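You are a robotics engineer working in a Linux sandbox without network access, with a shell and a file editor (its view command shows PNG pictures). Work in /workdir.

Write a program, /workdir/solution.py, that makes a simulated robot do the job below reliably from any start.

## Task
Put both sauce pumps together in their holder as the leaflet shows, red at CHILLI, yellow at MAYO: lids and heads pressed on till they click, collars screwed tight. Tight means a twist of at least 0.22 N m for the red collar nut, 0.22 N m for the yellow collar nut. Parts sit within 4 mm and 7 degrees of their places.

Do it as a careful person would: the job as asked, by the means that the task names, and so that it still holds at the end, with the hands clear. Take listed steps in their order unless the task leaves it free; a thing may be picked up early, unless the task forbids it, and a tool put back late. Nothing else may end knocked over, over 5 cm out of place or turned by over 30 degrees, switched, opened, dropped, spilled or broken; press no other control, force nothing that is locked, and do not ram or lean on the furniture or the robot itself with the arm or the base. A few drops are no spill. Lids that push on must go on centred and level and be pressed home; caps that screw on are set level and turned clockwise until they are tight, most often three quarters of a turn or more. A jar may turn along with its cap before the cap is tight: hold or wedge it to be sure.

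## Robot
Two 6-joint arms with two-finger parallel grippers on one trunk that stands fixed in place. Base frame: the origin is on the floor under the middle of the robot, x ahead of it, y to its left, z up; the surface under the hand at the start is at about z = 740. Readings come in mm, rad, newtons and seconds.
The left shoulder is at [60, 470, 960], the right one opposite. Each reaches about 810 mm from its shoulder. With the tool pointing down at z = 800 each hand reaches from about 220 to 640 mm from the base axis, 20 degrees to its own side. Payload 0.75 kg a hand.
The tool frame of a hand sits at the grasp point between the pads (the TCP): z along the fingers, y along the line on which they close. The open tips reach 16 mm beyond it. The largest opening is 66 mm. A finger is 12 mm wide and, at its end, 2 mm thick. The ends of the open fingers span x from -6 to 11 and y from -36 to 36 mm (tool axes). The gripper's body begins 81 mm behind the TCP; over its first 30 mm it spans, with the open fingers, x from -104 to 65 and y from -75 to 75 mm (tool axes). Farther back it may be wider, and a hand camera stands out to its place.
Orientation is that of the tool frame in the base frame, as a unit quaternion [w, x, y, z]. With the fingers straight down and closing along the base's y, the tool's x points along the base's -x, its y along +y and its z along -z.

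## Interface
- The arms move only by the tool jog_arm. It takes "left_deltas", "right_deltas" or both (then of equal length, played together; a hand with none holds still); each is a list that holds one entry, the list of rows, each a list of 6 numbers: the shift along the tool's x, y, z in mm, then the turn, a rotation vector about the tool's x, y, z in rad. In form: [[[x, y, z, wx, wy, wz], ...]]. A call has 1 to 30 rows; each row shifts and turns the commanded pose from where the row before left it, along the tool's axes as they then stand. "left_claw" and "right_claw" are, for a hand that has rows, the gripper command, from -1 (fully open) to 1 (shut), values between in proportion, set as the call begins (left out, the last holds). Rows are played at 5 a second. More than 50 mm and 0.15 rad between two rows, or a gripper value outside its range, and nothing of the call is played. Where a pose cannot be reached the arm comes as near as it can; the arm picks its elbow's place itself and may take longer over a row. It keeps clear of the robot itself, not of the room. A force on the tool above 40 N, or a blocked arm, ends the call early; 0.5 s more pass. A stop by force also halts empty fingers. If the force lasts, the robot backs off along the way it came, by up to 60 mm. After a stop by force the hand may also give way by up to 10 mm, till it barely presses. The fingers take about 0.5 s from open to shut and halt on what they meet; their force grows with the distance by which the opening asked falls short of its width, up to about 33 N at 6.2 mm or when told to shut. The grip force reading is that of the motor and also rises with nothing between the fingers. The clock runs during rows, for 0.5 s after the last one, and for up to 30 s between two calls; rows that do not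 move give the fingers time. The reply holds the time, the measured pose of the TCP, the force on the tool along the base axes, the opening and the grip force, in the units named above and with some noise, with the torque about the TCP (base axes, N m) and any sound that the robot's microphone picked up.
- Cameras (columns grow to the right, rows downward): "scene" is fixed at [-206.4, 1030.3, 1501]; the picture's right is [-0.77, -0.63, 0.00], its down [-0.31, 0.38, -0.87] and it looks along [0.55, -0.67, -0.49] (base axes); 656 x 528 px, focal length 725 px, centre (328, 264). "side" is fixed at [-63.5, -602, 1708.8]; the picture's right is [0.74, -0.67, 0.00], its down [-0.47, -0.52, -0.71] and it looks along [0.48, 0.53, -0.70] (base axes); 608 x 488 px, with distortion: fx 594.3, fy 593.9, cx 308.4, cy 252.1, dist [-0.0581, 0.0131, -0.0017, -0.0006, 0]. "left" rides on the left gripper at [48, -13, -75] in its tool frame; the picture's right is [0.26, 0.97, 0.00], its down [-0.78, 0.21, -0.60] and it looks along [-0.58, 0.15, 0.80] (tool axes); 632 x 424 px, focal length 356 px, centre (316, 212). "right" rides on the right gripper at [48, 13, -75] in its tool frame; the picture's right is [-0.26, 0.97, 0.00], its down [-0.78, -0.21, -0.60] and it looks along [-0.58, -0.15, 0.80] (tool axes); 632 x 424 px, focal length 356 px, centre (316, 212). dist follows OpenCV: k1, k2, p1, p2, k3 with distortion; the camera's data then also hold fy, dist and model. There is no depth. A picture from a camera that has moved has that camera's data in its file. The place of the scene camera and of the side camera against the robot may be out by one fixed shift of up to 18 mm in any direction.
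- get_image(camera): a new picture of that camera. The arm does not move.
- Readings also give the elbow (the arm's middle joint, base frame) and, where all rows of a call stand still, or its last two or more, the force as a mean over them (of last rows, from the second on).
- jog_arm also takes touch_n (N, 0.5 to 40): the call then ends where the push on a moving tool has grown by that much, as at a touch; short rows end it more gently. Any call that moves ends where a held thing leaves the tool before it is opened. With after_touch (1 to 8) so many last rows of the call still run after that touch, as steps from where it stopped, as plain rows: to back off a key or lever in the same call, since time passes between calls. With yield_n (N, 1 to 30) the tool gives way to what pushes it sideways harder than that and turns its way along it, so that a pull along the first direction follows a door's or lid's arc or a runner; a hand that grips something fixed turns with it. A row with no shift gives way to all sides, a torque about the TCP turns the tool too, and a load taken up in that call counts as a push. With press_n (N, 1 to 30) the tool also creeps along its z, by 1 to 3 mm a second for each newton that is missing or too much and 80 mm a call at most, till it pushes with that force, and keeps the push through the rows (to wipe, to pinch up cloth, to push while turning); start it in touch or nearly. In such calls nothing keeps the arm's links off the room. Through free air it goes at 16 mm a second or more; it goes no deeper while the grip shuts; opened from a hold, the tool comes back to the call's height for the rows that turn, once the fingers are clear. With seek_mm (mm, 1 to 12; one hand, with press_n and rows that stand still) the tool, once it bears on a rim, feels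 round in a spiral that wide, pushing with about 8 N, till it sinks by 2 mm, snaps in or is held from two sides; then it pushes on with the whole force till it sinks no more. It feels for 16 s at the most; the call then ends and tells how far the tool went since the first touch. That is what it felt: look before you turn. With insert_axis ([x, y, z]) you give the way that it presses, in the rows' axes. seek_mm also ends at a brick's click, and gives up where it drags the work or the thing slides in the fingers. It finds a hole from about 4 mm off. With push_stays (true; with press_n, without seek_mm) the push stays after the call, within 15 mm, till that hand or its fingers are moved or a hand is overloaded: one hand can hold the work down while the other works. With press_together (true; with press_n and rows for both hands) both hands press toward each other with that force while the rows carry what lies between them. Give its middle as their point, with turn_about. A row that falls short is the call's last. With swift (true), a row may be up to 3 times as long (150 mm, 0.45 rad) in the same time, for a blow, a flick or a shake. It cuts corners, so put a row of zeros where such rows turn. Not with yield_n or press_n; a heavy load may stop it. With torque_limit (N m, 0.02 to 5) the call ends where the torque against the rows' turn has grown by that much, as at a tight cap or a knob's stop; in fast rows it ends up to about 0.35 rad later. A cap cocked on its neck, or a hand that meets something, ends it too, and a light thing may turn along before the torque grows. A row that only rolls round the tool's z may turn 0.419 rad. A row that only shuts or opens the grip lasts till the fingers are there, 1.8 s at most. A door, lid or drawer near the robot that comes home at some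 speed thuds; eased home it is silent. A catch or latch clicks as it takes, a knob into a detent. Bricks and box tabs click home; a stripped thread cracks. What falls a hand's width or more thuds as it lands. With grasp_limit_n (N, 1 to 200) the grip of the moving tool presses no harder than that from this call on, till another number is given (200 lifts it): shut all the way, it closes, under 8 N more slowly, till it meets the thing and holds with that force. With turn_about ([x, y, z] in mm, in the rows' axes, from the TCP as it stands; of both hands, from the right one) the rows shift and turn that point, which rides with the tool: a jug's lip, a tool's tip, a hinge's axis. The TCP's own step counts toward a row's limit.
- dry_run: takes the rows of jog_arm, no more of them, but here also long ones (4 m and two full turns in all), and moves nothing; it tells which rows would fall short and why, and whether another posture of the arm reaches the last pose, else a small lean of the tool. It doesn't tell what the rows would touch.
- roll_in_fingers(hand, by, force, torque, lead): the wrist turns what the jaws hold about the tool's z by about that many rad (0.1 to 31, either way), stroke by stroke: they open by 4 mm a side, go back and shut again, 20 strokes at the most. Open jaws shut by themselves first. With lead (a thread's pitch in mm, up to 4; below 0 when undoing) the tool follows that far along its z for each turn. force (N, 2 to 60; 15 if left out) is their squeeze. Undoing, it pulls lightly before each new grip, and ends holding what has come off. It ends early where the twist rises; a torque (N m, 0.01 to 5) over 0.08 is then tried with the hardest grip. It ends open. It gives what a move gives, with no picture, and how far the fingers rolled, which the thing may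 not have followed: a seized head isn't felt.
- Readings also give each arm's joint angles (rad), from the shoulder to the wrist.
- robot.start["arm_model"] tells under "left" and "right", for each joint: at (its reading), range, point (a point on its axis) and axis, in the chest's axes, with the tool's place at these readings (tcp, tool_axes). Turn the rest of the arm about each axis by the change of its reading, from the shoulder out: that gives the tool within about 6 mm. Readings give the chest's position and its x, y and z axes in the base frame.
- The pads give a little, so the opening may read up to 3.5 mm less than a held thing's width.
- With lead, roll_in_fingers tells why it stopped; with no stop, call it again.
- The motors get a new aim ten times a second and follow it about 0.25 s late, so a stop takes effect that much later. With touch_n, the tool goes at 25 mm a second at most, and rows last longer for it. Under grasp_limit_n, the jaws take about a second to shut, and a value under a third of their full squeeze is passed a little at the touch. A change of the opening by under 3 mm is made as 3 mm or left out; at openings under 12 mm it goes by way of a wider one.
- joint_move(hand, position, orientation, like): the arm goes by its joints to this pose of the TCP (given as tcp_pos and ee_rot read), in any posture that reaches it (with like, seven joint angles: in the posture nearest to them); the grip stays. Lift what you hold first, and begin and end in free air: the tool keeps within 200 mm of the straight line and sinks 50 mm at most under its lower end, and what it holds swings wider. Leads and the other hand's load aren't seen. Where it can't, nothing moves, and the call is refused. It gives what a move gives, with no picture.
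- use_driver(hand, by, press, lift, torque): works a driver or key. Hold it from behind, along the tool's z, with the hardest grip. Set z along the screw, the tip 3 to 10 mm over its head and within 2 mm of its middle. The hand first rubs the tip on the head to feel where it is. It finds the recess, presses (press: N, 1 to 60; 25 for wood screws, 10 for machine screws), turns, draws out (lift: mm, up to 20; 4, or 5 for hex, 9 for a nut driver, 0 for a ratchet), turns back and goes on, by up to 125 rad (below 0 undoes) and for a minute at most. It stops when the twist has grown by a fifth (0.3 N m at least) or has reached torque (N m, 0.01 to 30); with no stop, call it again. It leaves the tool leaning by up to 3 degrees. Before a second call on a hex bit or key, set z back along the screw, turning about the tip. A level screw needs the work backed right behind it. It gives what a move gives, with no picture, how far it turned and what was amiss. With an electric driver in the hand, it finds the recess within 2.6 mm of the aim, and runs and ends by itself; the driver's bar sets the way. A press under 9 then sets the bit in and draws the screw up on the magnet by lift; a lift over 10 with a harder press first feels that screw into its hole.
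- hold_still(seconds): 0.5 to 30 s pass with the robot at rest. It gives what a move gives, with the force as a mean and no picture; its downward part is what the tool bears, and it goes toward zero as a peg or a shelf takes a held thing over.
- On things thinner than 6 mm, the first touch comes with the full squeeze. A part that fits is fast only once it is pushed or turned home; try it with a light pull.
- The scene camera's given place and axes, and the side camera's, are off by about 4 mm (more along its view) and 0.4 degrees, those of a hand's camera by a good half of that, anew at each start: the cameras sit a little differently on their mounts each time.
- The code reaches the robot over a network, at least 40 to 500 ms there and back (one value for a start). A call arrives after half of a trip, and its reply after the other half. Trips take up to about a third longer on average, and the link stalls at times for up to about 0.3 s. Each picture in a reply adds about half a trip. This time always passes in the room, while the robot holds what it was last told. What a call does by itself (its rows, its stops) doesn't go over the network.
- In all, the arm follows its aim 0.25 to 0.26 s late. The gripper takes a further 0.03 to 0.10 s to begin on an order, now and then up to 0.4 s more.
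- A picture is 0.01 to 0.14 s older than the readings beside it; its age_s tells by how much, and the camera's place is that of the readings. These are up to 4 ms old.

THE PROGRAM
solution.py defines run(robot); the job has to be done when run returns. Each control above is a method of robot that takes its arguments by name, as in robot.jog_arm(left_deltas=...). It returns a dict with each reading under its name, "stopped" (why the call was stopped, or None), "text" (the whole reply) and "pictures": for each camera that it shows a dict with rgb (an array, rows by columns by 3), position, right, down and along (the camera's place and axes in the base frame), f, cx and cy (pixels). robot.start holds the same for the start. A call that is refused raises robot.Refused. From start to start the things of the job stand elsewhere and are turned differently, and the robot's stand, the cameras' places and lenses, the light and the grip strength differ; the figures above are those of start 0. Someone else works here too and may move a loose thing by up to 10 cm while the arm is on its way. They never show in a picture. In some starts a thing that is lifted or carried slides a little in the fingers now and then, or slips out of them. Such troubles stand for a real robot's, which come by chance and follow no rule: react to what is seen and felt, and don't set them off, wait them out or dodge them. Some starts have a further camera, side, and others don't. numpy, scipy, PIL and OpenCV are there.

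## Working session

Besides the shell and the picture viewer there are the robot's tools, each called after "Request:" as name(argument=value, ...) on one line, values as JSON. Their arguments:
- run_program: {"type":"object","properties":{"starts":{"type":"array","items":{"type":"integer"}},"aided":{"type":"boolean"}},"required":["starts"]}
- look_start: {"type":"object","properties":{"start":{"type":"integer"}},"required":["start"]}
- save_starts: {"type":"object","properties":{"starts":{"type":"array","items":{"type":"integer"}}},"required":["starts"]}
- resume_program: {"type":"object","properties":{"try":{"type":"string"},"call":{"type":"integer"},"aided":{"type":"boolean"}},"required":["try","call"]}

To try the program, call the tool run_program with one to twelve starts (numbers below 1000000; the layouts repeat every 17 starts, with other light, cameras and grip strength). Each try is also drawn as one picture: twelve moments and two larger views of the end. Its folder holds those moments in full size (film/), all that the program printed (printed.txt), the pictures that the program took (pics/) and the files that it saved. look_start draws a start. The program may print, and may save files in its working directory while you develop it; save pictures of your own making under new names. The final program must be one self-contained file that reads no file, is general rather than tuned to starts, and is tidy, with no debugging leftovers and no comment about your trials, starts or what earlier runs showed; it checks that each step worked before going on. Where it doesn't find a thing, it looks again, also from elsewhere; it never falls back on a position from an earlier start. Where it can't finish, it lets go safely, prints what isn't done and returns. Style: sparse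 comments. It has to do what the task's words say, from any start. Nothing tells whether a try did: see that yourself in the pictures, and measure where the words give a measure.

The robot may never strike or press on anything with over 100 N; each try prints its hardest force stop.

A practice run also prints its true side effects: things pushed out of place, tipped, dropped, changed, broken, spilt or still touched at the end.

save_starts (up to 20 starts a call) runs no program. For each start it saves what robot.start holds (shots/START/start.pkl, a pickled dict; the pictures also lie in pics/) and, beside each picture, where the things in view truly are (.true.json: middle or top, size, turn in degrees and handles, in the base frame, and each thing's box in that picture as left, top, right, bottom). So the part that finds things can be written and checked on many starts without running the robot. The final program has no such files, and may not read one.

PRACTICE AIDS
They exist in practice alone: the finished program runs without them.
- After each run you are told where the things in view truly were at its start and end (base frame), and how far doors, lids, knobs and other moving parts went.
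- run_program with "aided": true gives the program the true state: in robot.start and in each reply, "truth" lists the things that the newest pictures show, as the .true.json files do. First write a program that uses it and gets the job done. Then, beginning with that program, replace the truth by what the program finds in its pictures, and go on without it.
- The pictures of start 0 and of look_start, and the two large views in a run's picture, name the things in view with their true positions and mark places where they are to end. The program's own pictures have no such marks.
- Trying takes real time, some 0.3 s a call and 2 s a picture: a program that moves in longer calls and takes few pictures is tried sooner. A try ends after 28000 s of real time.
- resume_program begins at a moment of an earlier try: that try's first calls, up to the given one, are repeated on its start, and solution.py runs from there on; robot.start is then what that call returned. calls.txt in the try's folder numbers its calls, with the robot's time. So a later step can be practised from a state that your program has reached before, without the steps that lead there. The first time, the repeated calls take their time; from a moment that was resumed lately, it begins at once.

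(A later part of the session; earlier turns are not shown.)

```bash
cd /workdir && cat src/c_kin.py src/e_arm.py
```

```text
# ---------------------------------------------------------------- arm and hand model

UPPER_ARM, FOREARM, HAND = np.array([59.55, 0, 300]), 300.0, 199.8
JOINT_LOW = np.array([-160, -60, 27, -158, 12, -158]) * DEG
JOINT_HIGH = np.array([160, 67, 160, 158, 122, 158]) * DEG
OPEN = 66.0
# Sections of a finger: z, its x range, and its inner and outer y beyond half the opening.
FINGER = np.array([(16.5, 0, 8.5, 0, 1.5), (0, -8, 11, 1.4, 8.5), (-20, -17, 15, 3.1, 17), (-33, -23, 19, 4.2, 22),
                   (-41, -26, 27, 4.9, 24.5), (-50, -30, 29.5, 5.7, 26.5), (-59, -26, 25, 6.5, 27), (-75, -22, 19, 6.5, 27)])


def finger_sections(width, side):
    return np.array([[(x, side * (width / 2 + y), z) for x in (x0, x1) for y in (y0, y1)] for z, x0, x1, y0, y1 in FINGER])


class Kinematics:
    """One arm. errors: six joint offsets, two sags under the hand's weight, six for the camera's mount."""

    SPREAD = np.r_[np.array([1, 0.5, 0.5, 3, 3, 3, 0.2, 0.2]) * DEG, [1.5] * 3, [0.2 * DEG] * 3]

    def __init__(self, shoulder):
        self.shoulder = np.asarray(shoulder, float)
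        self.errors = np.zeros(14)

    def links(self, q):
        upper = rot(q[0] * Z) @ rot(q[1] * Y)
        fore = upper @ rot(q[2] * Y)
        elbow = self.shoulder + upper @ UPPER_ARM
        return elbow, elbow + FOREARM * fore[:, 2], fore @ rot(q[3] * Z) @ rot(q[4] * Y) @ rot(q[5] * Z)

    def forward(self, q):
        _, wrist, R = self.links(q)
        return pose(wrist + HAND * R[:, 2], R)

    def inverse(self, T):
        """Joint angles for one pose or a stack of poses; out of reach, the elbow comes out straight."""
        x, y, z = np.moveaxis(T[..., :3, 3] - HAND * T[..., :3, 2] - self.shoulder, -1, 0)
        upper, crook = norm(UPPER_ARM), np.arctan2(UPPER_ARM[0], UPPER_ARM[2])
        bend = np.arccos(np.clip((x * x + y * y + z * z - upper ** 2 - FOREARM ** 2) / (2 * upper * FOREARM), -1, 1))
        rise = np.arctan2(np.hypot(x, y), z) - np.arctan2(FOREARM * np.sin(bend), upper + FOREARM * np.cos(bend))
        yaw, pitch = np.arctan2(y, x), np.asarray(rise + bend)[..., None]
        side = heading(yaw + np.pi / 2)
        along = heading(yaw) * np.sin(pitch) + Z * np.cos(pitch)
        M = np.stack([np.cross(side, along), side, along], -2) @ T[..., :3, :3]
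        return np.stack([yaw, rise - crook, bend + crook, np.arctan2(M[..., 1, 2], M[..., 0, 2]),
                         np.arccos(np.clip(M[..., 2, 2], -1, 1)), np.arctan2(M[..., 2, 1], -M[..., 2, 0])], -1)

    def joint_errors(self, q, errors=None):
        errors = self.errors if errors is None else errors
        elbow, wrist, R = self.links(q)
        weight = np.cross(Z, R[:, 2])
        loads = weight @ unit(wrist - elbow), weight @ R @ rot(-q[5] * Z)[:, 1]
        return errors[:6] + np.r_[0, 0, 0, errors[6:8] * loads, 0]

    def true_tool(self, q, errors=None):
        return self.forward(q + self.joint_errors(q, errors))

    def true_camera(self, q, mount, errors=None):
        errors = self.errors if errors is None else errors
        return self.true_tool(q, errors) @ nudged(mount, errors[8:])

    def jacobian(self, q):
        T = self.forward(q)
        return np.array([offset(self.forward(q + 1e-4 * d), T) for d in np.eye(6)]).T / 1e-4


# ---------------------------------------------------------------- moving an arm

class Trouble(Exception):
    """A step did not work out."""


def blend(a, b, share):
    return nudged(a, share * offset(b, a))


class Arm(Kinematics):
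    """The joints are soft and stick, so each is aimed past its goal by a lead that depends on its direction."""

    LEAD = np.array([0, -1.0, -0.6, 0, -0.15, 0]) * DEG
    PLAY = np.array([0.25, 0.55, 0.45, 0.12, 0.12, 0.2]) * DEG

    def __init__(self, robot, name):
        start = robot.start
        model = start["arm_model"][name]
        super().__init__(np.round(start["chest position"]) + model["point"][1])
        self.robot, self.name, self.other, self.held = robot, name, None, None
        self.side = np.sign(self.shoulder[1])
        self.signs = np.where([1, 0, 0, 1, 0, 1], np.sign(model["axis"][0][2]), 1)
        self.cast = np.zeros(2)
        self.trim, self.way, self.stuck = np.zeros((3, 6))
        self.read(start)
        self.aim = self.forward(self.q)

    def read(self, reply):
        q = np.delete(reply[self.name + "_joint angles"], 2) * self.signs
        J = self.jacobian(q)[:3]
        miss = reply[self.name + "_tcp_pos"] - self.forward(q)[:3, 3]
        self.q = q + J.T @ np.linalg.solve(J @ J.T + 300 ** 2 * np.eye(3), miss)
        self.width = reply[self.name + "_gripper_width"]
        self.force, self.torque = np.array(reply[self.name + "_force"]), np.array(reply[self.name + "_torque"])

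    @property
    def tool(self):
        return self.true_tool(self.q)

    def call(self, control, **arguments):
        reply = getattr(self.robot, control)(**arguments)
        for arm in (self, self.other):
            if arm.name + "_tcp_pos" in reply:
                arm.read(reply)
        return reply

    def look(self):
        self.wait()
        return View(self.robot.get_image(camera=self.name)["pictures"][self.name], self, self.q, self.width)

    def joints_for(self, T):
        q = self.inverse(T)
        return q - self.joint_errors(q)

    def resync(self):
        """Sets the aim anew where the arm stands; rows are counted from the aim."""
        q = self.q + self.LEAD
        self.aim, self.trim, self.way = self.forward(q), np.zeros(6), np.zeros(6)
        self.call("joint_move", hand=self.name, position=self.aim[:3, 3].tolist(), like=np.insert(q * self.signs, 2, 0).tolist(),
                  orientation=np.roll(Rotation.from_matrix(self.aim[:3, :3]).as_quat(), 1).tolist())

    def play(self, aims, width=None, **options):
        rows = []
        for aim in aims:
            start, step = self.aim, offset(aim, self.aim)
            count = int(max(norm(step[:3]) / 49, norm(step[3:]) / 0.145)) + 1
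            for k in range(count):
                to = blend(start, aim, (k + 1) / count)
                rows.append(offset(inv(self.aim) @ to, pose()).tolist())
                self.aim = to
        if width is not None:
            options[self.name + "_claw"] = float(np.clip(1 - 2 * width / OPEN, -1, 1))
        for k in range(0, len(rows), 30):
            reply = self.call("jog_arm", **{self.name + "_deltas": [rows[k:k + 30]]}, **options)
            if reply["stopped"]:
                break
        return reply

    def wait(self, rows=1, **options):
        return self.play([self.aim] * rows, **options)

    def follow(self, path, **options):
        aims, last = [], self.q
        for q in map(self.joints_for, path):
            self.way = np.where(np.abs(q - last) > 0.08 * DEG, np.sign(q - last), self.way)
            self.trim *= np.exp(-norm(q - last) / 0.3)
            aims.append(self.forward(q + self.LEAD + self.trim + self.way * self.PLAY))
            last = q
        return self.play(aims, **options)

    def move(self, *goals, pace=30, **options):
        """Goes in straight lines through the goals, easing in and out."""
        stops = [self.tool, *goals]
        steps = [offset(b, a) for a, b in zip(stops, stops[1:])]
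        marks = np.cumsum([0] + [max(norm(s[:3]), 280 * norm(s[3:]), 1e-3) for s in steps])
        count = int(marks[-1] / pace) + 2
        speed = np.minimum(np.minimum(np.arange(count) + 1, count - np.arange(count)), 3)
        at = np.interp(np.cumsum(speed) / speed.sum() * marks[-1], marks, np.arange(len(stops)))[:-1]
        return self.follow([blend(stops[int(s)], stops[int(s) + 1], s % 1) for s in at] + stops[-1:], **options)

    def sweep(self, start, goal):
        """The poses on the way when all joints turn evenly."""
        a, b = self.inverse(start), self.inverse(goal)
        return np.array([self.forward(q) for q in np.linspace(a, b, int(np.abs(b - a) @ [25, 25, 15, 10, 10, 6]) + 2)])

    def miss(self, goal, point):
        return np.r_[apply(goal, point) - apply(self.tool, point), offset(goal, self.tool)[3:]]

    def correct(self, goal, point=16 * Z, depth_weight=0.4, **options):
        """One small step toward the goal, by the joints that need not turn back for it."""
        weights = np.r_[1, 1, depth_weight, [0.8 / DEG] * 3]
        J = self.jacobian(self.q)
        J[:3] += np.cross(J[3:].T, self.tool[:3, :3] @ point).T
        J, wanted = J * weights[:, None], self.miss(goal, point) * weights
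        choices = []
        for used in grid(*[(0, 1)] * 6):
            A = J * used
            dq = np.linalg.solve(A.T @ A + (0.3 / DEG) ** 2 * np.eye(6), A.T @ wanted)
            turning = used * (dq * self.way <= 0)
            choices.append((norm(A @ dq - wanted) ** 2 + 0.02 * used.sum() + turning @ (0.25 * self.PLAY * norm(J.T)) ** 2, dq, used))
        _, dq, used = min(choices, key=lambda c: c[0])
        way, before = np.where(used, np.sign(dq), self.way), self.q
        aim = self.inverse(self.aim) + 0.8 * dq + 0.6 * (way - self.way) * self.PLAY
        aim += used * (way == self.way) * self.stuck * way * 0.3 * self.PLAY
        reply = self.play([self.forward(aim)], **options)
        self.way, self.stuck = way, used * ((self.q - before) * way < 0.25 * np.abs(dq))
        self.trim = aim - self.q - self.LEAD - way * self.PLAY
        return reply

    def settle(self, goal, point=16 * Z, across=0.6, depth=1.5, tries=10):
        self.stuck = np.zeros(6)
        for _ in range(tries):
            miss = self.miss(goal, point)
            if norm(miss[:2]) < across and abs(miss[2]) < depth and norm(miss[3:]) < (0.7 + across) * DEG:
                return True
            self.correct(goal, point, across / depth)
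        return False


def hand_turn(yaw=0.0, lean=0.0, toward=0.0):
    """Fingers down, turned by yaw, then leant so that they point toward a bearing."""
    return rot(lean * heading(toward - np.pi / 2)) @ rot(yaw * Z) @ np.diag([-1.0, 1, -1])
```

```bash
cd /workdir && cat src/d_view.py
```

```text
# ---------------------------------------------------------------- pictures and pose fitting

def ramp(x, low, high):
    return np.clip((x - low) / (high - low), 0, 1)


def sample(image, uv, how=cv2.INTER_LINEAR):
    count = uv.size // 2
    rows = np.resize(uv.astype(np.float32), (count // 128 + 1, 128, 2))
    return cv2.remap(image, rows, None, how).reshape(-1, *image.shape[2:])[:count].reshape(uv.shape[:-1] + image.shape[2:])


def blurred(image, sigma):
    return cv2.GaussianBlur(image.astype(np.float32), (0, 0), sigma)


def blank(mask, uv):
    if len(uv):
        cv2.fillConvexPoly(mask, cv2.convexHull(np.clip(uv, -2e4, 2e4).astype(np.int32)), 0)


def camera_pose(picture):
    axes = np.array([picture["right"], picture["down"], picture["along"]]).T
    return pose(picture["position"], Rotation.from_matrix(axes).as_matrix())


class View:
    """A picture of a hand's camera."""

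    def __init__(self, picture, arm, q, width):
        self.rgb, self.arm, self.q = np.asarray(picture["rgb"]), arm, q
        self.f, self.centre = picture["f"], np.array([picture["cx"], picture["cy"]]) - 0.5
        self.mount = inv(arm.forward(q)) @ camera_pose(picture)
        self.update(np.zeros(6))
        self.clear = np.zeros(self.rgb.shape[:2], np.uint8)
        self.clear[1:-1, 1:-1] = 1
        for side in (-1, 1):
            sections = self.project(apply(self.tool, finger_sections(width, side)))
            for pair in zip(sections, sections[1:]):
                blank(self.clear, np.concatenate(pair))
        self.clear = cv2.erode(self.clear, np.ones((11, 11), np.uint8))

    def update(self, slack):
        self.slack = slack
        self.T = nudged(self.arm.true_camera(self.q, self.mount), slack)
        self.eye = self.T[:3, 3]
        self.tool = self.T @ inv(nudged(self.mount, self.arm.errors[8:]))

    def project(self, P):
        local = unapply(self.T, P)
        return self.f * local[..., :2] / np.maximum(local[..., 2:], 1) + self.centre

    def rays(self, uv):
        return unit(np.c_[(uv - self.centre) / self.f, np.ones(len(uv))]) @ self.T[:3, :3].T

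    def shows(self, P):
        return sample(self.clear, self.project(P), cv2.INTER_NEAREST) > 0

    def frame_of(self, thing):
        return pose() if thing.hand is None else self.tool if thing.hand is self.arm else thing.hand.tool

    def unhidden(self, P, others):
        seen = self.shows(P)
        rays, far = unit(P - self.eye), norm(P - self.eye)
        for other in others:
            T = self.frame_of(other) @ other.T
            near = seen & (norm(np.cross(rays, apply(T, other.shape.middle) - self.eye)) < other.shape.reach)
            if near.any():
                seen[near] = other.shape.hit(unapply(T, self.eye), rays[near] @ T[:3, :3]) > far[near] - 2.5
        return seen

    def outline(self, thing, others=(), spacing=4):
        """The visible edge points of a thing, their pixels and their normals in the picture."""
        T = self.frame_of(thing) @ thing.T
        eye = unapply(T, self.eye)
        P, D = thing.shape.edges(eye, max(spacing * norm(eye - thing.shape.middle) / self.f, thing.shape.reach / 25))
        P, D = apply(T, P), D @ T[:3, :3].T
        seen = self.unhidden(P, [t for t in others if t is not thing]) if len(P) else []
        uv = self.project(P[seen])
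        along = unit(self.project(P[seen] + D[seen] * 0.1) - uv)
        return P[seen], uv, along[:, ::-1] * [-1, 1]

    def tints(self):
        """For each colour, how much each pixel has of it, from 0 to 255."""
        r, g, b = cv2.split(np.log(blurred(self.rgb, 0.7) + 6))
        warm, sandy = r - g - self.arm.cast[0], g - b - self.arm.cast[1]
        tints = {"red": ramp(warm - 0.8 * np.maximum(sandy, 0), 0.15, 0.4),
                 "yellow": ramp(sandy - 1.5 * np.abs(warm), 0.25, 0.5),
                 "blue": ramp(-warm - sandy, 0, 0.25) * ramp(warm, -0.5, -0.38),
                 "grey": ramp(warm + sandy, -0.27, -0.07) * ramp(warm + sandy, 0.5, 0.3)}
        tints["grey"] = cv2.morphologyEx(tints["grey"], cv2.MORPH_OPEN, np.ones((5, 5), np.uint8))
        dy, dx = np.gradient(np.log(blurred(self.rgb.mean(2), 1) + 25))
        xx, xy, yy = (blurred(product, 2.2) for product in (dx * dx, dx * dy, dy * dy))
        tints["glitter"] = ramp(np.sqrt(np.abs((xx + yy) / 2 - np.hypot((xx - yy) / 2, xy))), 0.016, 0.036)
        return {colour: (255 * tint).astype(np.uint8) for colour, tint in tints.items()}

    def tones(self):
        r, g, b = cv2.split(np.sqrt(blurred(self.rgb, 0.7) / 255))
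        return (1e4 * cv2.merge([(r + g + b) / 3, r - b, (r + b) / 2 - g])).astype(np.int16)

    def uncovered(self, things):
        """The pixels that none of these things accounts for; a tray's floor and rim count as background."""
        free = self.clear.copy()
        for thing in things:
            for solid, at in thing.shape.solids:
                T = self.frame_of(thing) @ thing.T @ at
                if not (thing.kind == "tray" and isinstance(solid, Box)):
                    P = apply(T, solid.hull)
                    blank(free, self.project(P[unapply(self.T, P)[:, 2] > 20]))
        return cv2.erode(free, np.ones((5, 5), np.uint8))

    def edge_profiles(self, colour, uv, normals, reach):
        """Along each normal, at half-pixel steps: where an edge lies exactly, its contrast and its strength."""
        steps = np.arange(-reach - 1, reach + 1.1, 0.5)
        at = uv[:, None] + steps[:, None] * normals[:, None]
        along = normals[:, None, ::-1] * [1.2, -1.2]
        a, b = (np.dstack([sample(self.tones, p) / 1e4, sample(self.tints[colour], p) / 2550]) for p in (at + along, at - along))
        mean = (a + b) / 2
        slope = norm(mean[:, 2:] - mean[:, :-2])
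        before, here, after = slope[:, :-2], slope[:, 1:-1], slope[:, 2:]
        peak = (here >= before) & (here > after) & (here > norm(a - b)[:, 2:-2] / 1.6)
        peak &= sample(self.clear, at[:, 2:-2], cv2.INTER_NEAREST) > 0
        fine = np.clip((after - before) / np.maximum(2 * (2 * here - after - before), 1e-9), -0.5, 0.5)
        return steps[2:-2] + 0.5 * fine, here, peak * here ** 2 / (here ** 2 + 0.02 ** 2)

    def edge_offsets(self, colour, uv, normals, reach):
        """Signed distance along each normal to the likeliest edge, and that edge's strength."""
        where, contrast, strength = self.edge_profiles(colour, uv, normals, reach)
        best = np.arange(len(uv)), (strength * np.sqrt(contrast) * np.exp(-2 * (where / reach) ** 2)).argmax(1)
        return where[best], strength[best]

    def edge_motion(self, thing, P, normals):
        """How edge points move along their normals with the thing's pose, and with the camera's."""
        local, frame = unapply(self.T, P), self.frame_of(thing)
        push = np.c_[normals, -(normals * local[:, :2]).sum(1) / local[:, 2]] * self.f / local[:, 2:] @ self.T[:3, :3].T
        lever = np.cross(P - (frame @ thing.T)[:3, 3], push)
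        return (np.c_[push @ frame[:3, :3], lever @ frame[:3, :3]],
                np.c_[push, np.cross(P - self.eye, push)] * -(thing.hand is not self.arm))


def align(thing, freedoms, views, others, reach=24):
    """Finds by trial the mix of the given pose changes that lays most of the outline on edges."""
    rows = []
    for view in views:
        P, uv, normals = view.outline(thing, others, 7)
        if len(P):
            strength = view.edge_profiles(thing.colour, uv, normals, reach)[2].astype(np.float32)
            rows.append((view.edge_motion(thing, P, normals)[0] @ freedoms.T, strength))
    if rows:
        (J, strength), best, random = joined(rows), np.zeros(len(freedoms)), np.random.default_rng(0)
        for scale, width in ((1, 9), (0.4, 5), (0.15, 3)):
            near = np.pad(cv2.blur(cv2.dilate(strength, np.ones((1, width))), (width, 1)), ((0, 0), (1, 1)), "mean")
            trials = np.r_[[best], best + scale * random.uniform(-1, 1, (50 * len(best) ** 2, len(best)))]
            columns = np.clip(2 * (trials @ J.T + reach) + 1.5, 0, 4 * reach + 2).astype(int)
            best = trials[(near[np.arange(len(J)), columns].mean(1) - 0.02 * norm(trials)).argmax()]
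        thing.T = nudged(thing.T, best @ freedoms)


def fit(spreads, views, others=(), reaches=(6, 4, 3, 2, 2), slack=(0.4, 0.08 * DEG), belief=None):
    """Moves things, each within its spread, so that their edges match the views.

    belief, a pair of arms and the information held on their errors, lets those errors be refined too.
    Returns for each thing the share of its edge points that were found, and their number.
    """
    things = list(spreads)
    arms, information = belief or ((), np.zeros((0, 0)))
    first = [t.T for t in things]
    known = np.concatenate([[]] + [a.errors for a in arms])
    spread = np.concatenate([spreads[t] for t in things] + [np.repeat(slack, 3)] * len(views))
    size = len(spread) + len(known)
    prior = np.diag(np.r_[1 / spread ** 2, 0 * known])
    prior[len(spread):, len(spread):] = information
    scene = things + [t for t in others if t not in spreads]
    for reach in reaches:
        H = prior.copy()
        g = -prior @ np.concatenate([offset(t.T, T) for t, T in zip(things, first)] + [v.slack for v in views]
                                    + [np.concatenate([[]] + [a.errors for a in arms]) - known])
        found, total = np.zeros(len(things)), np.zeros(len(things))
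        for j, view in enumerate(views):
            columns, chain = 6 * (len(things) + j) + np.arange(6), np.eye(6)
            if arms:
                T = view.arm.true_camera(view.q, view.mount)
                moved = [offset(view.arm.true_camera(view.q, view.mount, view.arm.errors + 1e-4 * d), T) for d in np.eye(14)]
                columns = np.r_[columns, len(spread) + 14 * arms.index(view.arm) + np.arange(14)]
                chain = np.c_[chain, np.array(moved).T / 1e-4]
            for i, thing in enumerate(things):
                P, uv, normals = view.outline(thing, scene)
                if len(P) < 6:
                    continue
                miss, strength = view.edge_offsets(thing.colour, uv, normals, reach)
                by_thing, by_camera = view.edge_motion(thing, P, normals)
                J = np.c_[by_thing, by_camera @ chain]
                weight = strength / (1 + (miss / (0.4 * reach)) ** 2) ** 2 / (0.6 * reach) ** 2
                at = np.r_[6 * i + np.arange(6), columns]
                H[np.ix_(at, at)] += J.T * weight @ J
                g[at] += J.T * weight @ miss
                found[i] += (np.sqrt(strength) * (np.abs(miss) < 1.3)).sum()
                total[i] += len(P)
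        step = np.linalg.solve(H, g)
        moves = step[:len(spread)].reshape(-1, 6)
        for thing, move in zip(things, moves):
            thing.T = nudged(thing.T, move)
        for arm, change in zip(arms, step[len(spread):].reshape(-1, 14)):
            arm.errors = arm.errors + change
        for view, move in zip(views, moves[len(things):]):
            view.update(view.slack + move)
    return {t: (f / max(n, 1), n) for t, f, n in zip(things, found, total)}


def matched_features(views):
    sift, features, pairs = cv2.SIFT_create(1000, contrastThreshold=0.02), [], []
    for view in views:
        mask = cv2.erode(view.clear, np.ones((17, 17), np.uint8))
        points, codes = sift.detectAndCompute(cv2.createCLAHE(2.5, (4, 3)).apply(cv2.cvtColor(view.rgb, cv2.COLOR_RGB2GRAY)), mask)
        if len(points) > 12:
            xy = (np.array([p.pt for p in points]) - 0.25 - view.centre) / view.f
            features.append((view, np.c_[xy, np.ones(len(xy))], np.sqrt(codes / codes.sum(1, keepdims=True))))
    for (a, rays_a, codes_a), (b, rays_b, codes_b) in itertools.combinations(features, 2):
        likeness = codes_a @ codes_b.T
        partner = likeness.argmax(1)
        second, best = (1 - np.partition(likeness, -2, axis=1)[:, -2:]).T
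        plane = unit(np.cross(b.eye - a.eye, rays_a @ a.T[:3, :3].T))
        good = np.flatnonzero((best < 0.56 * second) & (likeness.argmax(0)[partner] == np.arange(len(partner)))
                              & (np.abs((plane * unit(rays_b[partner] @ b.T[:3, :3].T)).sum(1)) < 0.25))
        if len(good) >= 12:
            inliers = cv2.findEssentialMat(rays_a[good, :2], rays_b[partner[good], :2], np.eye(3), cv2.RANSAC, 0.99, 1 / a.f)[1]
            good = good[inliers.ravel() > 0] if inliers is not None else []
        if len(good) >= 12:
            good = good[::len(good) // 40 + 1]
            pairs.append(([views.index(a)] * len(good), [views.index(b)] * len(good), rays_a[good], rays_b[partner[good]]))
    return pairs


def calibrate(arms, views):
    """Finds the arms' errors from features that several views share; returns the information gained."""
    i, j, rays_i, rays_j = joined(matched_features(views))
    spread = np.tile(Kinematics.SPREAD, len(arms))

    def misses(x):
        errors = dict(zip(arms, (x * spread).reshape(-1, 14)))
        T = np.array([v.arm.true_camera(v.q, v.mount, errors[v.arm]) for v in views])
        Ri, Rj, base = T[i, :3, :3], T[j, :3, :3], T[j, :3, 3] - T[i, :3, 3]
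        u, v = np.einsum("nij,nj->ni", Ri, rays_i), np.einsum("nij,nj->ni", Rj, rays_j)
        line_j, line_i = np.einsum("nji,nj->ni", Rj, np.cross(base, u)), np.einsum("nji,nj->ni", Ri, np.cross(base, v))
        return (line_j * rays_j).sum(1) / norm(np.c_[line_i[:, :2], line_j[:, :2]]) * views[0].f

    x = np.zeros(len(spread))
    for scale in (30, 15, 8, 8, 4, 4, 2, 2, 1, 1, 0.6, 0.6, 0.6):
        miss = misses(x)
        J = np.array([misses(x + 1e-3 * d) - miss for d in np.eye(len(x))]).T / 1e-3
        weight = 1 / (1 + (miss / scale) ** 2) / (2 * scale) ** 2
        H = J.T * weight @ J + np.eye(len(x))
        x -= np.linalg.solve(H, J.T * weight @ miss + x)
    for arm, errors in zip(arms, (x * spread).reshape(-1, 14)):
        arm.errors = errors
    for view in views:
        view.update(np.zeros(6))
    return H / np.outer(spread, spread)
```

```bash
cd /workdir && cat src/f_find.py; cat exp/common.py exp/survey.py
```

```text
# ---------------------------------------------------------------- finding things

WOOD = np.array([0.2, 0.35])
PROBES = 100
# Large things are known by their footprint, at the heights where all views from above show their colour.
FOOTPRINT_HEIGHTS = {"leaflet": (2, 4), "holder": (53, 55), "jar": (66, 86)}
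LYING_TILTS = {"barrel": (80, 88, 100), "spring": (90,), "plunger": (94,)}


def balance_colours(arm, views):
    table = grid(np.arange(260, 400, 10), np.arange(-450, 450, 10), [TABLE])
    shades = np.log(np.concatenate([sample(v.rgb, v.project(table))[v.shows(table)] for v in views if v.arm is arm]) + 6.0)
    shades = shades[shades[:, 0] <= max(np.log(245), np.quantile(shades[:, 0], 0.1))]
    arm.cast = np.median(shades[:, :2] - shades[:, 1:], 0) - WOOD


def table_spots(pitch):
    xs = np.arange(230, 820, pitch)
    return grid(xs, np.arange(-640, 640, pitch), [TABLE]).reshape(len(xs), -1, 3)


def floor_height(P, things):
    height = np.full(P.shape[:-1], TABLE)
    for tray in (t for t in things if t.kind == "tray"):
        height[(np.abs(unapply(tray.T, P)[..., :2]) < tray.shape.high[:2]).all(-1)] = TABLE + TRAY_FLOOR
    return height


@functools.cache
def probes(kind):
    """Points in the coloured part of a thing, and points just outside it."""
    shape = SHAPES[kind]
    margin = min(3 + 0.15 * shape.reach, 14)
    low, high = shape.low - 2 * margin, shape.high + 2 * margin
    low[2], high[2] = FOOTPRINT_HEIGHTS.get(kind, (low[2], high[2]))
    P = np.random.default_rng(0).uniform(low, high, (20000, 3))
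    distance = shape.distance(P * [1, 1, 0] + 2 * Z if kind in FOOTPRINT_HEIGHTS else P)
    if kind == "jar":
        distance = norm(P[:, :2]) - 15
    return P[distance < 0][:PROBES], P[np.abs(distance - 1.1 * margin) < 0.9 * margin][:PROBES]


def rests(kind):
    """The ways a thing may rest on a floor: each a height of its middle, its turns and how loosely it keeps to them."""
    shape = SHAPES[kind]
    turns = {"leaflet": range(-12, 13, 2), "holder": range(0, 180, 6), "head": range(0, 360, 15)}
    if kind != "barrel":
        yield shape.middle[2], yaws(turns.get(kind, [0])), STANDING
    if kind == "ball":
        yield shape.middle[2] + 8, yaws([0]), STANDING + 3 * np.r_[Z, 0 * Z]
    for tilt in LYING_TILTS.get(kind, ()):
        yield 0.9 * shape.high[0], yaws(range(0, 360, 15)) @ rot(tilt * DEG * Y), LOOSE


def best_views(views, thing, count=7):
    worth = {v: v.shows(apply(thing.place, thing.shape.hull)).mean() / norm(v.eye - thing.middle) for v in views}
    return sorted((v for v in views if worth[v] > 0), key=worth.get, reverse=True)[:count]


def match(thing, spread, views, others):
    """Fits a roughly placed thing; returns how well it is borne out, from 0 to 1."""
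    for scale in (1, 0.5):
        align(thing, scale * thing.freedoms(np.minimum(spread, [99] * 3 + [14 / thing.shape.reach] * 3)), views, others)
    share, points = fit({thing: spread}, views, others, (5, 3, 2), slack=(0.7, 0.1 * DEG))[thing]
    for view in views:
        view.update(np.zeros(6))
    return share * points / (points + 15)


def room(thing, P):
    return thing.shape.distance(unapply(thing.place, P))


class Search:
    """Looks for one more thing in the pixels that the known things leave unexplained."""

    def __init__(self, views, known, kind, colour):
        self.views, self.known, self.kind, self.colour = views, known, kind, colour
        cue = "glitter" if kind in ("ball", "spring") else colour
        self.evidence = [cv2.merge([v.tints[cue] * free, free]) for v in views for free in [v.uncovered(known)]]

    def filled(self, P):
        """How far the views agree that the colour is at each point; a jar shows it on the wall before its axis."""
        cells = np.rint(P.reshape(-1, 3) / 2)
        _, first, back = np.unique(cells @ [1, 1e4, 1e8], return_index=True, return_inverse=True)
        cells, votes = 2 * cells[first], np.zeros((len(first), 2))
        for view, evidence in zip(self.views, self.evidence):
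            shown = cells + 40 * unit((view.eye - cells) * [1, 1, 0]) if self.kind == "jar" else cells
            weight = (350 / np.maximum(norm(cells - view.eye), 300)) ** 2
            votes += sample(evidence, view.project(shown), cv2.INTER_NEAREST) * weight[:, None]
        return ((votes[:, 0] / 255 + 0.1) / (votes[:, 1] + 0.4))[back].reshape(P.shape[:-1]) ** 2

    def scores(self, centres, turns, count):
        inside, outside = probes(self.kind)
        P = (np.r_[inside[:count], outside[:count]] - inside.mean(0)) @ np.swapaxes(turns, -1, -2)
        filled = self.filled(centres[..., None, :] + P)
        return filled[..., :count].mean(-1) - 0.95 * filled[..., count:].mean(-1)

    def tray_guesses(self):
        spots = table_spots(4)
        blue = (self.filled(spots + TRAY_RIM * Z) > 0.06) & (floor_height(spots, self.known) == TABLE)
        patches = ndimage.label(ndimage.binary_opening(ndimage.binary_closing(blue, iterations=3), iterations=2))[0]
        if patches.any():
            patch = spots[patches == np.bincount(patches[patches > 0]).argmax()]
            R = rot(wrap(4 * cv2.minAreaRect(patch[:, :2].astype(np.float32))[2] * DEG) / 4 * Z)
            low, high = np.quantile(patch @ R, [0.005, 0.995], 0)
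            for aside in (0, -10, 10):
                yield 1, pose(R @ [low[0] + SHAPES["tray"].high[0], (low[1] + high[1]) / 2 + aside, TABLE], R), STANDING

    def guesses(self):
        shape, inside, found = SHAPES[self.kind], probes(self.kind)[0], []
        core = inside.mean(0)
        spots = table_spots(8 if shape.reach > 65 else 4).reshape(-1, 3)
        spots[:, 2] = floor_height(spots, self.known)
        for height, turns, spread in rests(self.kind):
            centres = spots + (height + (turns[0] @ (core - shape.middle))[2]) * Z
            likely = self.filled(centres[:, None] + (inside[:5] - core if self.kind in ("lid", "nut") else 0)).mean(1)
            centres = centres[np.argsort(-likely)[:np.clip((likely > 0.2).sum(), 1, max(400, 6 * int(shape.reach)))]]
            rough = self.scores(centres[:, None], turns, 14)
            i, j = np.unravel_index(np.argsort(-rough, None)[:400], rough.shape)
            found += zip(self.scores(centres[i], turns[j], PROBES), centres[i], turns[j], itertools.repeat(spread))
        tried, marks = [], shape.hull if self.kind == "head" else shape.hull * Z
        for score, centre, R, spread in sorted(found, key=lambda f: -f[0]):
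            T = pose(centre - R @ core, R)
            if all(norm(apply(T, marks) - other).max() > 12 for other in tried):
                tried.append(apply(T, marks))
                yield score, T, spread

    def best(self):
        """The guess that its colour and edges bear out best, if any."""
        found = [(0.05, None)]
        guesses = self.tray_guesses() if self.kind == "tray" else itertools.islice(self.guesses(), 10)
        if self.kind == "barrel":
            guesses = [(0.7, t.T @ pose(SOCKET), STANDING) for t in self.known if t.kind == "tray"] + list(guesses)
        for score, T, spread in guesses:
            if 0.72 * score > max(f[0] for f in found):
                thing = Thing(self.kind, self.colour, T)
                share = match(thing, spread, best_views(self.views, thing), self.known)
                if all(room(other, apply(thing.T, probes(self.kind)[0])).mean() > 2 for other in self.known):
                    found.append((score * share, thing))
                    thing.note = found
        return max(found, key=lambda f: f[0])[1]


def label_evidence(T, views, others):
    """How well the two labels show where they would be with the holder at this pose."""
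    seen = [[0.25]]
    for colour, x in WELLS.items():
        P = apply(T, grid(x + np.arange(-24, 25, 8), [-60], [22, 28, 34]))
        for view in views:
            if unit(unapply(T, view.eye) + 60 * Y)[1] < -0.15:
                seen.append(sample(view.tints[colour], view.project(P))[view.unhidden(P, others)] / 255)
    return np.concatenate(seen).mean()


def recognise(arms, views):
    """Calibrates the arms and finds the things, the large ones first."""
    information = calibrate(arms, views)
    for arm in arms:
        balance_colours(arm, views)
    things = []
    for group in ([("tray", "blue")] * 2 + [("leaflet", "grey"), ("holder", "grey")],
                  itertools.product(("jar", "lid", "nut", "head", "plunger"), WELLS),
                  itertools.product(("barrel", "spring", "ball"), ("grey", "grey"))):
        for kind, colour in group:
            thing = Search(views, things, kind, colour).best()
            things += [thing] if thing else []
        spreads = {t: STANDING if t.axis[2] > 0.99 and t.kind not in ("head", "lid") else LOOSE / 3 for t in things}
        fit(spreads, views, reaches=(8, 6, 4, 3, 2), slack=(0.25, 0.05 * DEG), belief=(arms, information / 3))
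        for view in views:
            view.update(np.zeros(6))
    for holder in (t for t in things if t.kind == "holder"):
        others = [t for t in things if t is not holder]
        holder.T = max(holder.T, holder.T @ pose(R=rot(np.pi * Z)), key=lambda T: label_evidence(T, views, others))
    return things


import pickle, sys, time
np.set_printoptions(suppress=True,linewidth=170,precision=2)
LOG=open('log.txt','w',buffering=1)
def say(*a): print(*a,file=LOG)
def setup(robot):
    s=int(os.getcwd().split('start')[-1].split('_')[0])
    if 'arm_model' not in robot.start: robot.start['arm_model']=pickle.load(open(f'/workdir/shots/{s}/start.pkl','rb'))['arm_model']
    L,R=Arm(robot,'left'),Arm(robot,'right');L.other,R.other=R,L
    (L.errors,R.errors),T=pickle.load(open(f'/workdir/runs/cal{s}.pkl','rb'))
    return L,R,[Thing(*t) for t in T]
def extra(r): return [t for t in r['text'].split('\n') if not t.startswith(('time','left_','right_','chest','left joints','right joints'))]
GRIP=np.array([3,0,10.])
def gp(point,lean,toward,yaw=0):
    R=hand_turn((toward+yaw)*DEG,lean*DEG,toward*DEG);return pose(np.array(point)-R@GRIP,R)
def tr(r,name,near=None):
    c=[t for t in r['truth'] if name in t['name']]
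    if near is not None: c.sort(key=lambda t:norm(np.array(t['centre'])-near))
    return c[0] if c else None
def rep(a,tag,name=None,r=None):
    r=r or a.wait();t=tr(r,name,a.tool[:3,3]) if name else None
    say(tag,'grip',apply(a.tool,GRIP).round(1),'w',a.width,r[a.name+'_grip_force'],'F',a.force,'M',a.torque,(t['centre'],t['yaw'],t['tilt']) if t else '',r['stopped'] or '',extra(r) or '')
    return r
def watch(a,point,dist,az,el):
    R=hand_turn(az*DEG,(53-el)*DEG,az*DEG);m=inv(a.forward(a.q0))@a.cam0
    d=R@unit(m[:3,2]-0.15*m[:3,1]);return pose(np.array(point)-dist*d-R@m[:3,3],R)
def setup2(robot):
    L,R,T=setup(robot)
    S=pickle.load(open('/workdir/shots/2/start.pkl','rb'))
    for a in (L,R): a.q0=np.delete(S[a.name+'_joint angles'],2)*a.signs;a.cam0=camera_pose(S['pictures'][a.name]);a.resync()
    return L,R,T
SH=[]
def shot(a,tag=''):
    r=a.wait();p=a.robot.get_image(camera=a.name)
    SH.append(dict(h=a.name,im=p['pictures'][a.name],q=a.q,w=a.width,q2=a.other.q,truth=p.get('truth'),tag=tag));pickle.dump(SH,open('shots.pkl','wb'))
CALLS=[]
_play=Arm.play
def _logged(self,aims,*a,**k):
    r=_play(self,aims,*a,**k)
    CALLS.append(dict(h=self.name,aims=self.inverse(np.array(aims)),q=self.q,F=self.force,M=self.torque,t=r['time'],w=self.width,stop=r['stopped']));return r
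Arm.play=_logged
SURVEY = [(300, 500, -75, 0, 0), (500, 540, -75, 30, 30), (560, 560, -90, 10, 120), (580, 500, -60, 40, -90),
          (420, 20, -120, 20, -30), (280, 100, -15, 0, 0), (440, 100, 45, 0, 0), (540, 260, 75, 20, -60),
          (520, 300, 15, 10, 150), (280, 400, -15, 10, -120)]
def run(robot):
    L,R=Arm(robot,'left'),Arm(robot,'right');L.other,R.other=R,L
    home=lambda a:pose((330,a.side*480,1040),hand_turn())
    for a in (L,R): a.move(*a.sweep(a.tool,home(a)),pace=40,width=OPEN)
    for a in (L,R):
        for x,y,yaw,lean,tow in SURVEY:
            T=pose((x,a.side*y,1000),hand_turn(a.side*yaw*DEG,lean*DEG,a.side*tow*DEG))
            r=a.move(*a.sweep(a.tool,T),pace=40);q=a.q;a.wait();say(a.miss(T,0*Z)/[1,1,1,DEG,DEG,DEG],(a.q-q)/DEG,r['time'],r['stopped'],extra(r))
            SH.append(dict(h=a.name,im=robot.get_image(camera=a.name)['pictures'][a.name],q=a.q,w=a.width,q2=a.other.q))
        a.move(*a.sweep(a.tool,home(a)),pace=40)
    pickle.dump(SH,open('shots.pkl','wb'));pickle.dump(CALLS,open('calls.pkl','wb'))
```

```bash
cd /workdir && cat tools/dev.py tools/det.py tools/lay.py tools/last.sh; cat exp/pp.py exp/p6.py exp/p5.py exp/p4.py
```

```text
import sys,glob,pickle,time
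sys.path.insert(0,'tools')
for _f in sorted(glob.glob('src/[a-z]_*.py')): exec(compile(open(_f).read(),_f,'exec'))
from mont import mont
from lay import things as lay_things
np.set_printoptions(suppress=True,linewidth=170,precision=2)
def truth_things(ts):
    out=[]
    for t in ts:
        k=t['name'].split()[-1];c=t['name'].split()[0];c=c if c in('red','yellow') else 'grey'
        if t['tilt']>10 and k!='ball': continue
        R=rot(t['yaw']*DEG*Z);p=np.array(t['centre'])-R@SHAPES[k].middle
        p[2]=t['foot_top_z'][0] if k!='ball' else p[2]
        out.append(Thing(k,c,pose(p,R)))
    return out
def draw(v,things,s=1,mask=True):
    o=cv2.resize(v.rgb[...,::-1],None,fx=s,fy=s,interpolation=cv2.INTER_CUBIC)
    if mask: cv2.drawContours(o,[c*s for c in cv2.findContours(v.clear,cv2.RETR_LIST,cv2.CHAIN_APPROX_SIMPLE)[0]],-1,(255,0,255))
    for t in things:
        for u in v.outline(t,things)[1]: cv2.circle(o,tuple(np.rint(((u+.5)*s-.5)*16).astype(int)),10 if s<3 else 16,(0,255,0),-1,cv2.LINE_AA,4)
    return o
def crop(v,t,things,n=400):
    u=v.project(apply(v.frame_of(t)@t.T,t.shape.hull));c=(u.min(0)+u.max(0))/2;s=n/((u.max(0)-u.min(0)).max()*1.05+10)
    M=np.array([[-s,0,n/2+s*c[0]],[0,-s,n/2+s*c[1]]]);o=cv2.warpAffine(v.rgb[...,::-1].copy(),M,(n,n),flags=cv2.INTER_CUBIC)
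    for x in v.outline(t,things,5)[1]: cv2.circle(o,tuple(np.rint((M[:,:2]@x+M[:,2])*16).astype(int)),14,(0,255,0),-1,cv2.LINE_AA,4)
    return o
def mkarms():
    A={'left':Kinematics((60,470,960)),'right':Kinematics((60,-470,960))}
    for n,a in A.items(): a.cast=np.zeros(2);a.name=n
    return A
def canon(side,j):
    s=-1 if side=='left' else 1
    return np.array([s*j[0],j[1],j[3],s*j[4],j[5],s*j[6]])
def shots(run,cal=2):
    A=mkarms();(A['left'].errors,A['right'].errors),_=pickle.load(open(f'runs/cal{cal}.pkl','rb'))
    out=[]
    for s in pickle.load(open(f'runs/{run}/shots.pkl','rb')):
        v=View(s['im'],A[s['h']],s['q'],s['w']);v.truth=s['truth'];v.tag=s['tag'];out.append(v)
    return out
def tt(v,kind,near):
    T=[t for t in truth_things(v.truth) if t.kind not in('tray','leaflet')]
    return min((t for t in T if t.kind==kind),key=lambda t:norm(t.middle-near)),T
def survey_views(s,errors=None):
    A=mkarms();arms=list(A.values())
    if errors is not None: arms[0].errors,arms[1].errors=errors
    S=pickle.load(open(glob.glob(f'runs/*_start{s}/shots.pkl')[0],'rb'))[:20]
    return arms,[View(x['im'],A[x['h']],x['q'],x['w']) for x in S]
SC=np.r_[[DEG]*8,1,1,1,[DEG]*3]
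import sys; sys.path.insert(0,'tools')
from dev import *
for s in map(int,sys.argv[1:]):
    arms,V=survey_views(s);TR=lay_things(s%17);t0=time.process_time()
    K=recognise(arms,V)
    err=lambda t:min([norm(t.middle-x['centre']) for x in TR if x['name'].endswith(t.kind) and (t.colour=='grey' or x['name'].startswith(t.colour))]+[999])
    H=K[3];yaw=[x['yaw'] for x in TR if 'holder' in x['name']][0];O=K[:3]+K[4:]
    print('==',s,f'{time.process_time()-t0:.0f}s',len(K),len(matched_features(V)),f'yaw {wrap(bearing(H.T[:3,0])-yaw*DEG)/DEG:.1f}',np.round([label_evidence(T,V,O) for T in (H.T,H.T@pose(R=rot(np.pi*Z)))],2),
      ' '.join(t.kind+str(np.round(sorted(-f[0] for f in t.note)[:3],2)*-1)+'!!!'*int(13<err(t)<999) for t in K if 13<err(t)<999 or max(f[0] for f in t.note)<.3),flush=True)
    mont([draw(V[i],K,1,0)[::-1,::-1] for i in (1,8,9,12,18,19)],3,f'view/d{s}.png')
    pickle.dump(([a.errors for a in arms],[a.cast for a in arms],[(t.kind,t.colour,t.T) for t in K]),open(f'runs/scene{s}.pkl','wb'))
import json,glob,pickle,sys
def things(s):
    T={}
    for f in glob.glob(f'shots/{s}/pics/*.true.json'):
        for t in json.load(open(f))['things']:
            k=(t['name'],tuple(t['centre']))
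            T.setdefault(k,dict(t,cams=''))['cams']+=f.split('_')[-1][:2]+' '
    return [T[k] for k in sorted(T)]
if __name__=='__main__':
  for s in sys.argv[1:]:
    st=pickle.load(open(f'shots/{s}/start.pkl','rb'))
    print('==',s,list(st['pictures']),st['left_tcp_pos'],st['right_tcp_pos'],st['chest position'],st['arm_model']['left']['point'][1],st['pictures']['scene']['position'])
    print('; '.join(f"{t['name'].replace('yellow','Y').replace('red ','R ').replace('banded ','').replace('twin pump ','').replace('pump ','').replace('valve ','').replace('return ','').replace('spout ','').replace('collar ','').replace('jar lid','lid')} {int(t['centre'][0])},{int(t['centre'][1])},{int(t['foot_top_z'][0])}"+(f" y{int(t['yaw'])}" if 'holder' in t['name'] or t['tilt'] else '')+(f" T{t['tilt']}" if t['tilt'] else '') for t in things(s)))
#!/bin/bash
cd /workdir; d=$(ls -d runs/[0-9]*/ | tail -1); echo $d; cat ${d}log.txt | cut -c1-330
python3 - $d ${1:-3} ${2:-600} <<'P'
import sys,glob,cv2; sys.path.insert(0,'tools')
from mont import mont
f=[x for x in sorted(glob.glob(sys.argv[1]+'pics/*.png')) if '/000_' not in x]
if f: mont([cv2.imread(x)[::-1,::-1] for x in f],int(sys.argv[2]),'view/a.png',int(sys.argv[3]))
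P
def ok(a,*Ts):
    for T in Ts:
        q=a.inverse(T);assert (q>JOINT_LOW).all() and (q<JOINT_HIGH).all(),(q/DEG,T[:3,3])
def pick(a,p,lean,b,name,w,lift=150,yaw=0,**k):
    G=gp(p,lean,b,yaw);ok(a,G,shifted(G,lift*Z))
    a.move(shifted(G,lift*Z),width=w);a.move(shifted(G,25*Z));a.settle(shifted(G,25*Z),across=1,tries=4);shot(a,name)
    a.move(G,pace=8);a.settle(G,across=1,tries=4);rep(a,'at',name);a.wait(5,width=0,**k);r=rep(a,'shut',name)
    a.move(shifted(G,50*Z),pace=10);a.move(shifted(G,lift*Z));r=rep(a,'lift',name);shot(a,name+' held')
    t=tr(r,name,a.tool[:3,3])
    return inv(a.tool)@pose(np.r_[t['centre'][:2],apply(a.tool,GRIP)[2]])

def put(a,J,p,turn,name,deep,w=30,lim=10,release=True,up=40):
    """p: grip point at first touch"""
    P=pose(p,rot(turn*DEG*Z))@inv(J);ok(a,P,shifted(P,20*Z))
    a.move(shifted(P,25*Z));a.move(shifted(P,4*Z),pace=6);a.settle(shifted(P,4*Z));rep(a,'over',name);shot(a,name+' over');shot(a.other,name+' over')
    sunk=lambda:p[2]-(a.tool@J)[2,3]
    for k in range(12):
        r=a.follow([shifted(P,d*Z) for d in (2,0,-2,-3)]);rep(a,f'peck {sunk():.1f} {a.miss(P,J[:3,3])[:2]}',name,r)
        if sunk()>1.8: break
        r=a.follow([shifted(P,d*Z) for d in (3,8,8,6,4)]);t=tr(r,name,a.tool[:3,3]);u=tr(r,'red plunger')
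        e=np.r_[np.array(u['centre'][:2])-t['centre'][:2],0]-a.miss(P,J[:3,3])[:3]*[1,1,0]
        P=shifted(P,0.6*e);say(e,a.settle(shifted(P,3*Z),J[:3,3],across=0.5))
    for d in np.arange(8,deep,4):
        r=a.follow([shifted(P,-d*Z)]);rep(a,f'down {d} {sunk():.1f}',name,r)
        if a.force[2]>lim or r['stopped']: break
    shot(a.other,name+' in')
    if release:
        a.wait(3,width=w);rep(a,'open',name);a.move(shifted(a.tool,up*Z));rep(a,'up',name);shot(a,name+' done');shot(a.other,name+' done')
def yaws(r): return ' '.join(f"{n[4:7]} {[int(c) for c in t['centre']]} y{t['yaw']:.0f} t{t['tilt']}" for n in ('red collar','red jar lid','holder') for t in [tr(r,n)] if t)+f" rel {(tr(r,'red collar')['yaw']-tr(r,'red jar lid')['yaw'])%360}"
K=np.array([205,205,220,35,35,35.])
def push(a,P,F):
    q=a.joints_for(P);tau=a.jacobian(q)[:3].T@F/1000
    return a.play([a.forward(q+a.LEAD+tau/K)])
def test(a,c,P,press,sides):
    for k,s in enumerate(sides):
        Q=turned(P,rot(-4*k*DEG*Z),c);Q=shifted(Q,a.miss(Q,GRIP)[:3]*-np.array([.7,.7,1]))
        r=push(a,Q,s*Q[:3,1]-press*Z);say(s,a.miss(turned(P,rot(-4*k*DEG*Z),c),GRIP)[:3].round(1),a.force,a.torque[2],extra(r) or '',yaws(r))
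def run(robot):
    L,R,T=setup2(robot)
    c=np.array([432,126,881]);L.wait(2,width=66);G=gp(c,0,-30);L.move(G);L.settle(G);L.wait(2,width=0)
    test(L,c,G,8,[0,0,0,2,2,3,3,4,4,5,5,6,6,7,7,8,8,9,9,10,10])
    G=turned(G,rot(-80*DEG*Z),c);L.move(G);L.wait(2,width=66);L.move(shifted(G,110*Z),gp((350,400,1000),0,0))
    c=np.array(tr(L.wait(),'red collar')['centre']);G=gp(c,52,88,0)
    R.move(G@pose(-70*Z));R.move(G,pace=10);R.settle(G);R.wait(3,width=0)
    test(R,c,G,8,[0,0,0,2,2,3,3,4,4,5,5,6,6,7,7,8])
def yaws(r): return ' '.join(f"{n[4:7]} {[int(c) for c in t['centre']]} y{t['yaw']:.0f} t{t['tilt']}" for n in ('red spout','red plunger','red collar','red jar lid') for t in [tr(r,n)] if t)
def org(t): return np.array(t['centre'])-rot(t['yaw']*DEG*Z)@SHAPES['head'].middle


K=np.array([205,205,220,30,30,30.])
def run(robot):
    L,R,T=setup2(robot)
    c=np.array([432,125.5,958]);G=gp(c,0,-120)
    L.move(shifted(G,25*Z));L.move(G,pace=6);L.settle(G);L.wait(3,width=0);P=turned(L.tool,rot(25*DEG*Z),c);L.move(P);L.settle(P)
    def push(a,P,f):
        q=a.joints_for(P);tau=a.jacobian(q)[:3].T@(-f*Z)/1000
        return a.play([a.forward(q+a.LEAD+a.trim+tau/K+np.clip(tau/K,-a.PLAY,a.PLAY))]),tau
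    for f in range(0,30,2):
        r,tau=push(L,shifted(P,(L.tool[2,3]-P[2,3])*Z),f);say(f,L.tool[:3,3],L.force,extra(r),yaws(r)[:90])
        if 'snap' in r['text'] or 'click' in r['text']: break
    P=L.tool
    for k in range(6):
        r=L.follow([turned(P,rot(-5*k*DEG*Z),c)]);say(L.tool[:3,3],L.force,L.torque,extra(r),yaws(r)[:90])
    L.wait(2,width=56);L.move(shifted(L.tool,40*Z));say(yaws(L.wait()));shot(L);shot(R)
    L.move(gp((350,400,1000),0,0))
    c=np.array([432,125,882]);G=gp(c,52,58,0)
    R.move(G@pose(-70*Z));R.move(G,pace=10);R.settle(G);R.wait(3,width=0);P=R.tool
    for f in range(0,30,4):
        r,tau=push(R,shifted(P,(R.tool[2,3]-P[2,3])*Z),f);say(f,R.tool[:3,3],R.force,(R.inverse(R.aim)-R.q)/DEG,tau,extra(r),yaws(r)[65:])
    for k in range(1,7):
        Q=turned(P,rot(-5*k*DEG*Z),c);r,tau=push(R,shifted(Q,(R.tool[2,3]-P[2,3])*Z),24);say(k,R.miss(Q,GRIP)[:3],R.force,R.torque,(R.inverse(R.aim)-R.q)/DEG,tau,extra(r),yaws(r)[65:])
def yaws(r): return ' '.join(f"{n[4:7]} {[int(c) for c in t['centre']]} y{t['yaw']:.0f} t{t['tilt']}" for n in ('red collar','red jar lid','holder') for t in [tr(r,n)] if t)
def run(robot):
    L,R,T=setup2(robot)
    R.move(watch(R,np.array([431,127,880]),330,60,10))
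    t=tr(L.wait(),'red collar');J=inv(L.tool)@pose(t['centre'],rot(50*DEG*Z));z=886;y0=tr(L.wait(),'red banded')['yaw']
    at=lambda z,a:pose((431.5,126.5,z),rot(a*DEG*Z))@inv(J)
    for stroke in range(6):
        for k in range(-4,15,2):
            z=(L.tool@J)[2,3]
            r=L.follow([at(z-3,-10*k)])
            if stroke in(0,3): say(f'turn {L.q[5]/DEG:.0f} lag {(L.inverse(L.aim)[5]-L.q[5])/DEG:.2f} z {z:.1f}',L.force[2],L.torque[2],extra(r) or '',yaws(r))
        L.follow([at(z,-140)]);L.wait(2,width=66);L.move(at(z,-40),at(z,50));L.wait(2,width=0);shot(R)
        if abs(wrap((tr(r,'red banded')['yaw']-y0)*DEG))>0.6: break
    for press in (4,10,16,22):
        for k in range(-5,6):
            r=L.follow([at(z-press,-10*k)]);say(f'press {press} turn {L.q[5]/DEG:.0f} lag {(L.inverse(L.aim)[5]-L.q[5])/DEG:.2f}',L.force,L.torque[2],extra(r) or '',yaws(r))
        L.follow([at(z,-50)]);L.wait(2,width=66);L.move(at(z,50));L.wait(2,width=0);shot(R)
```

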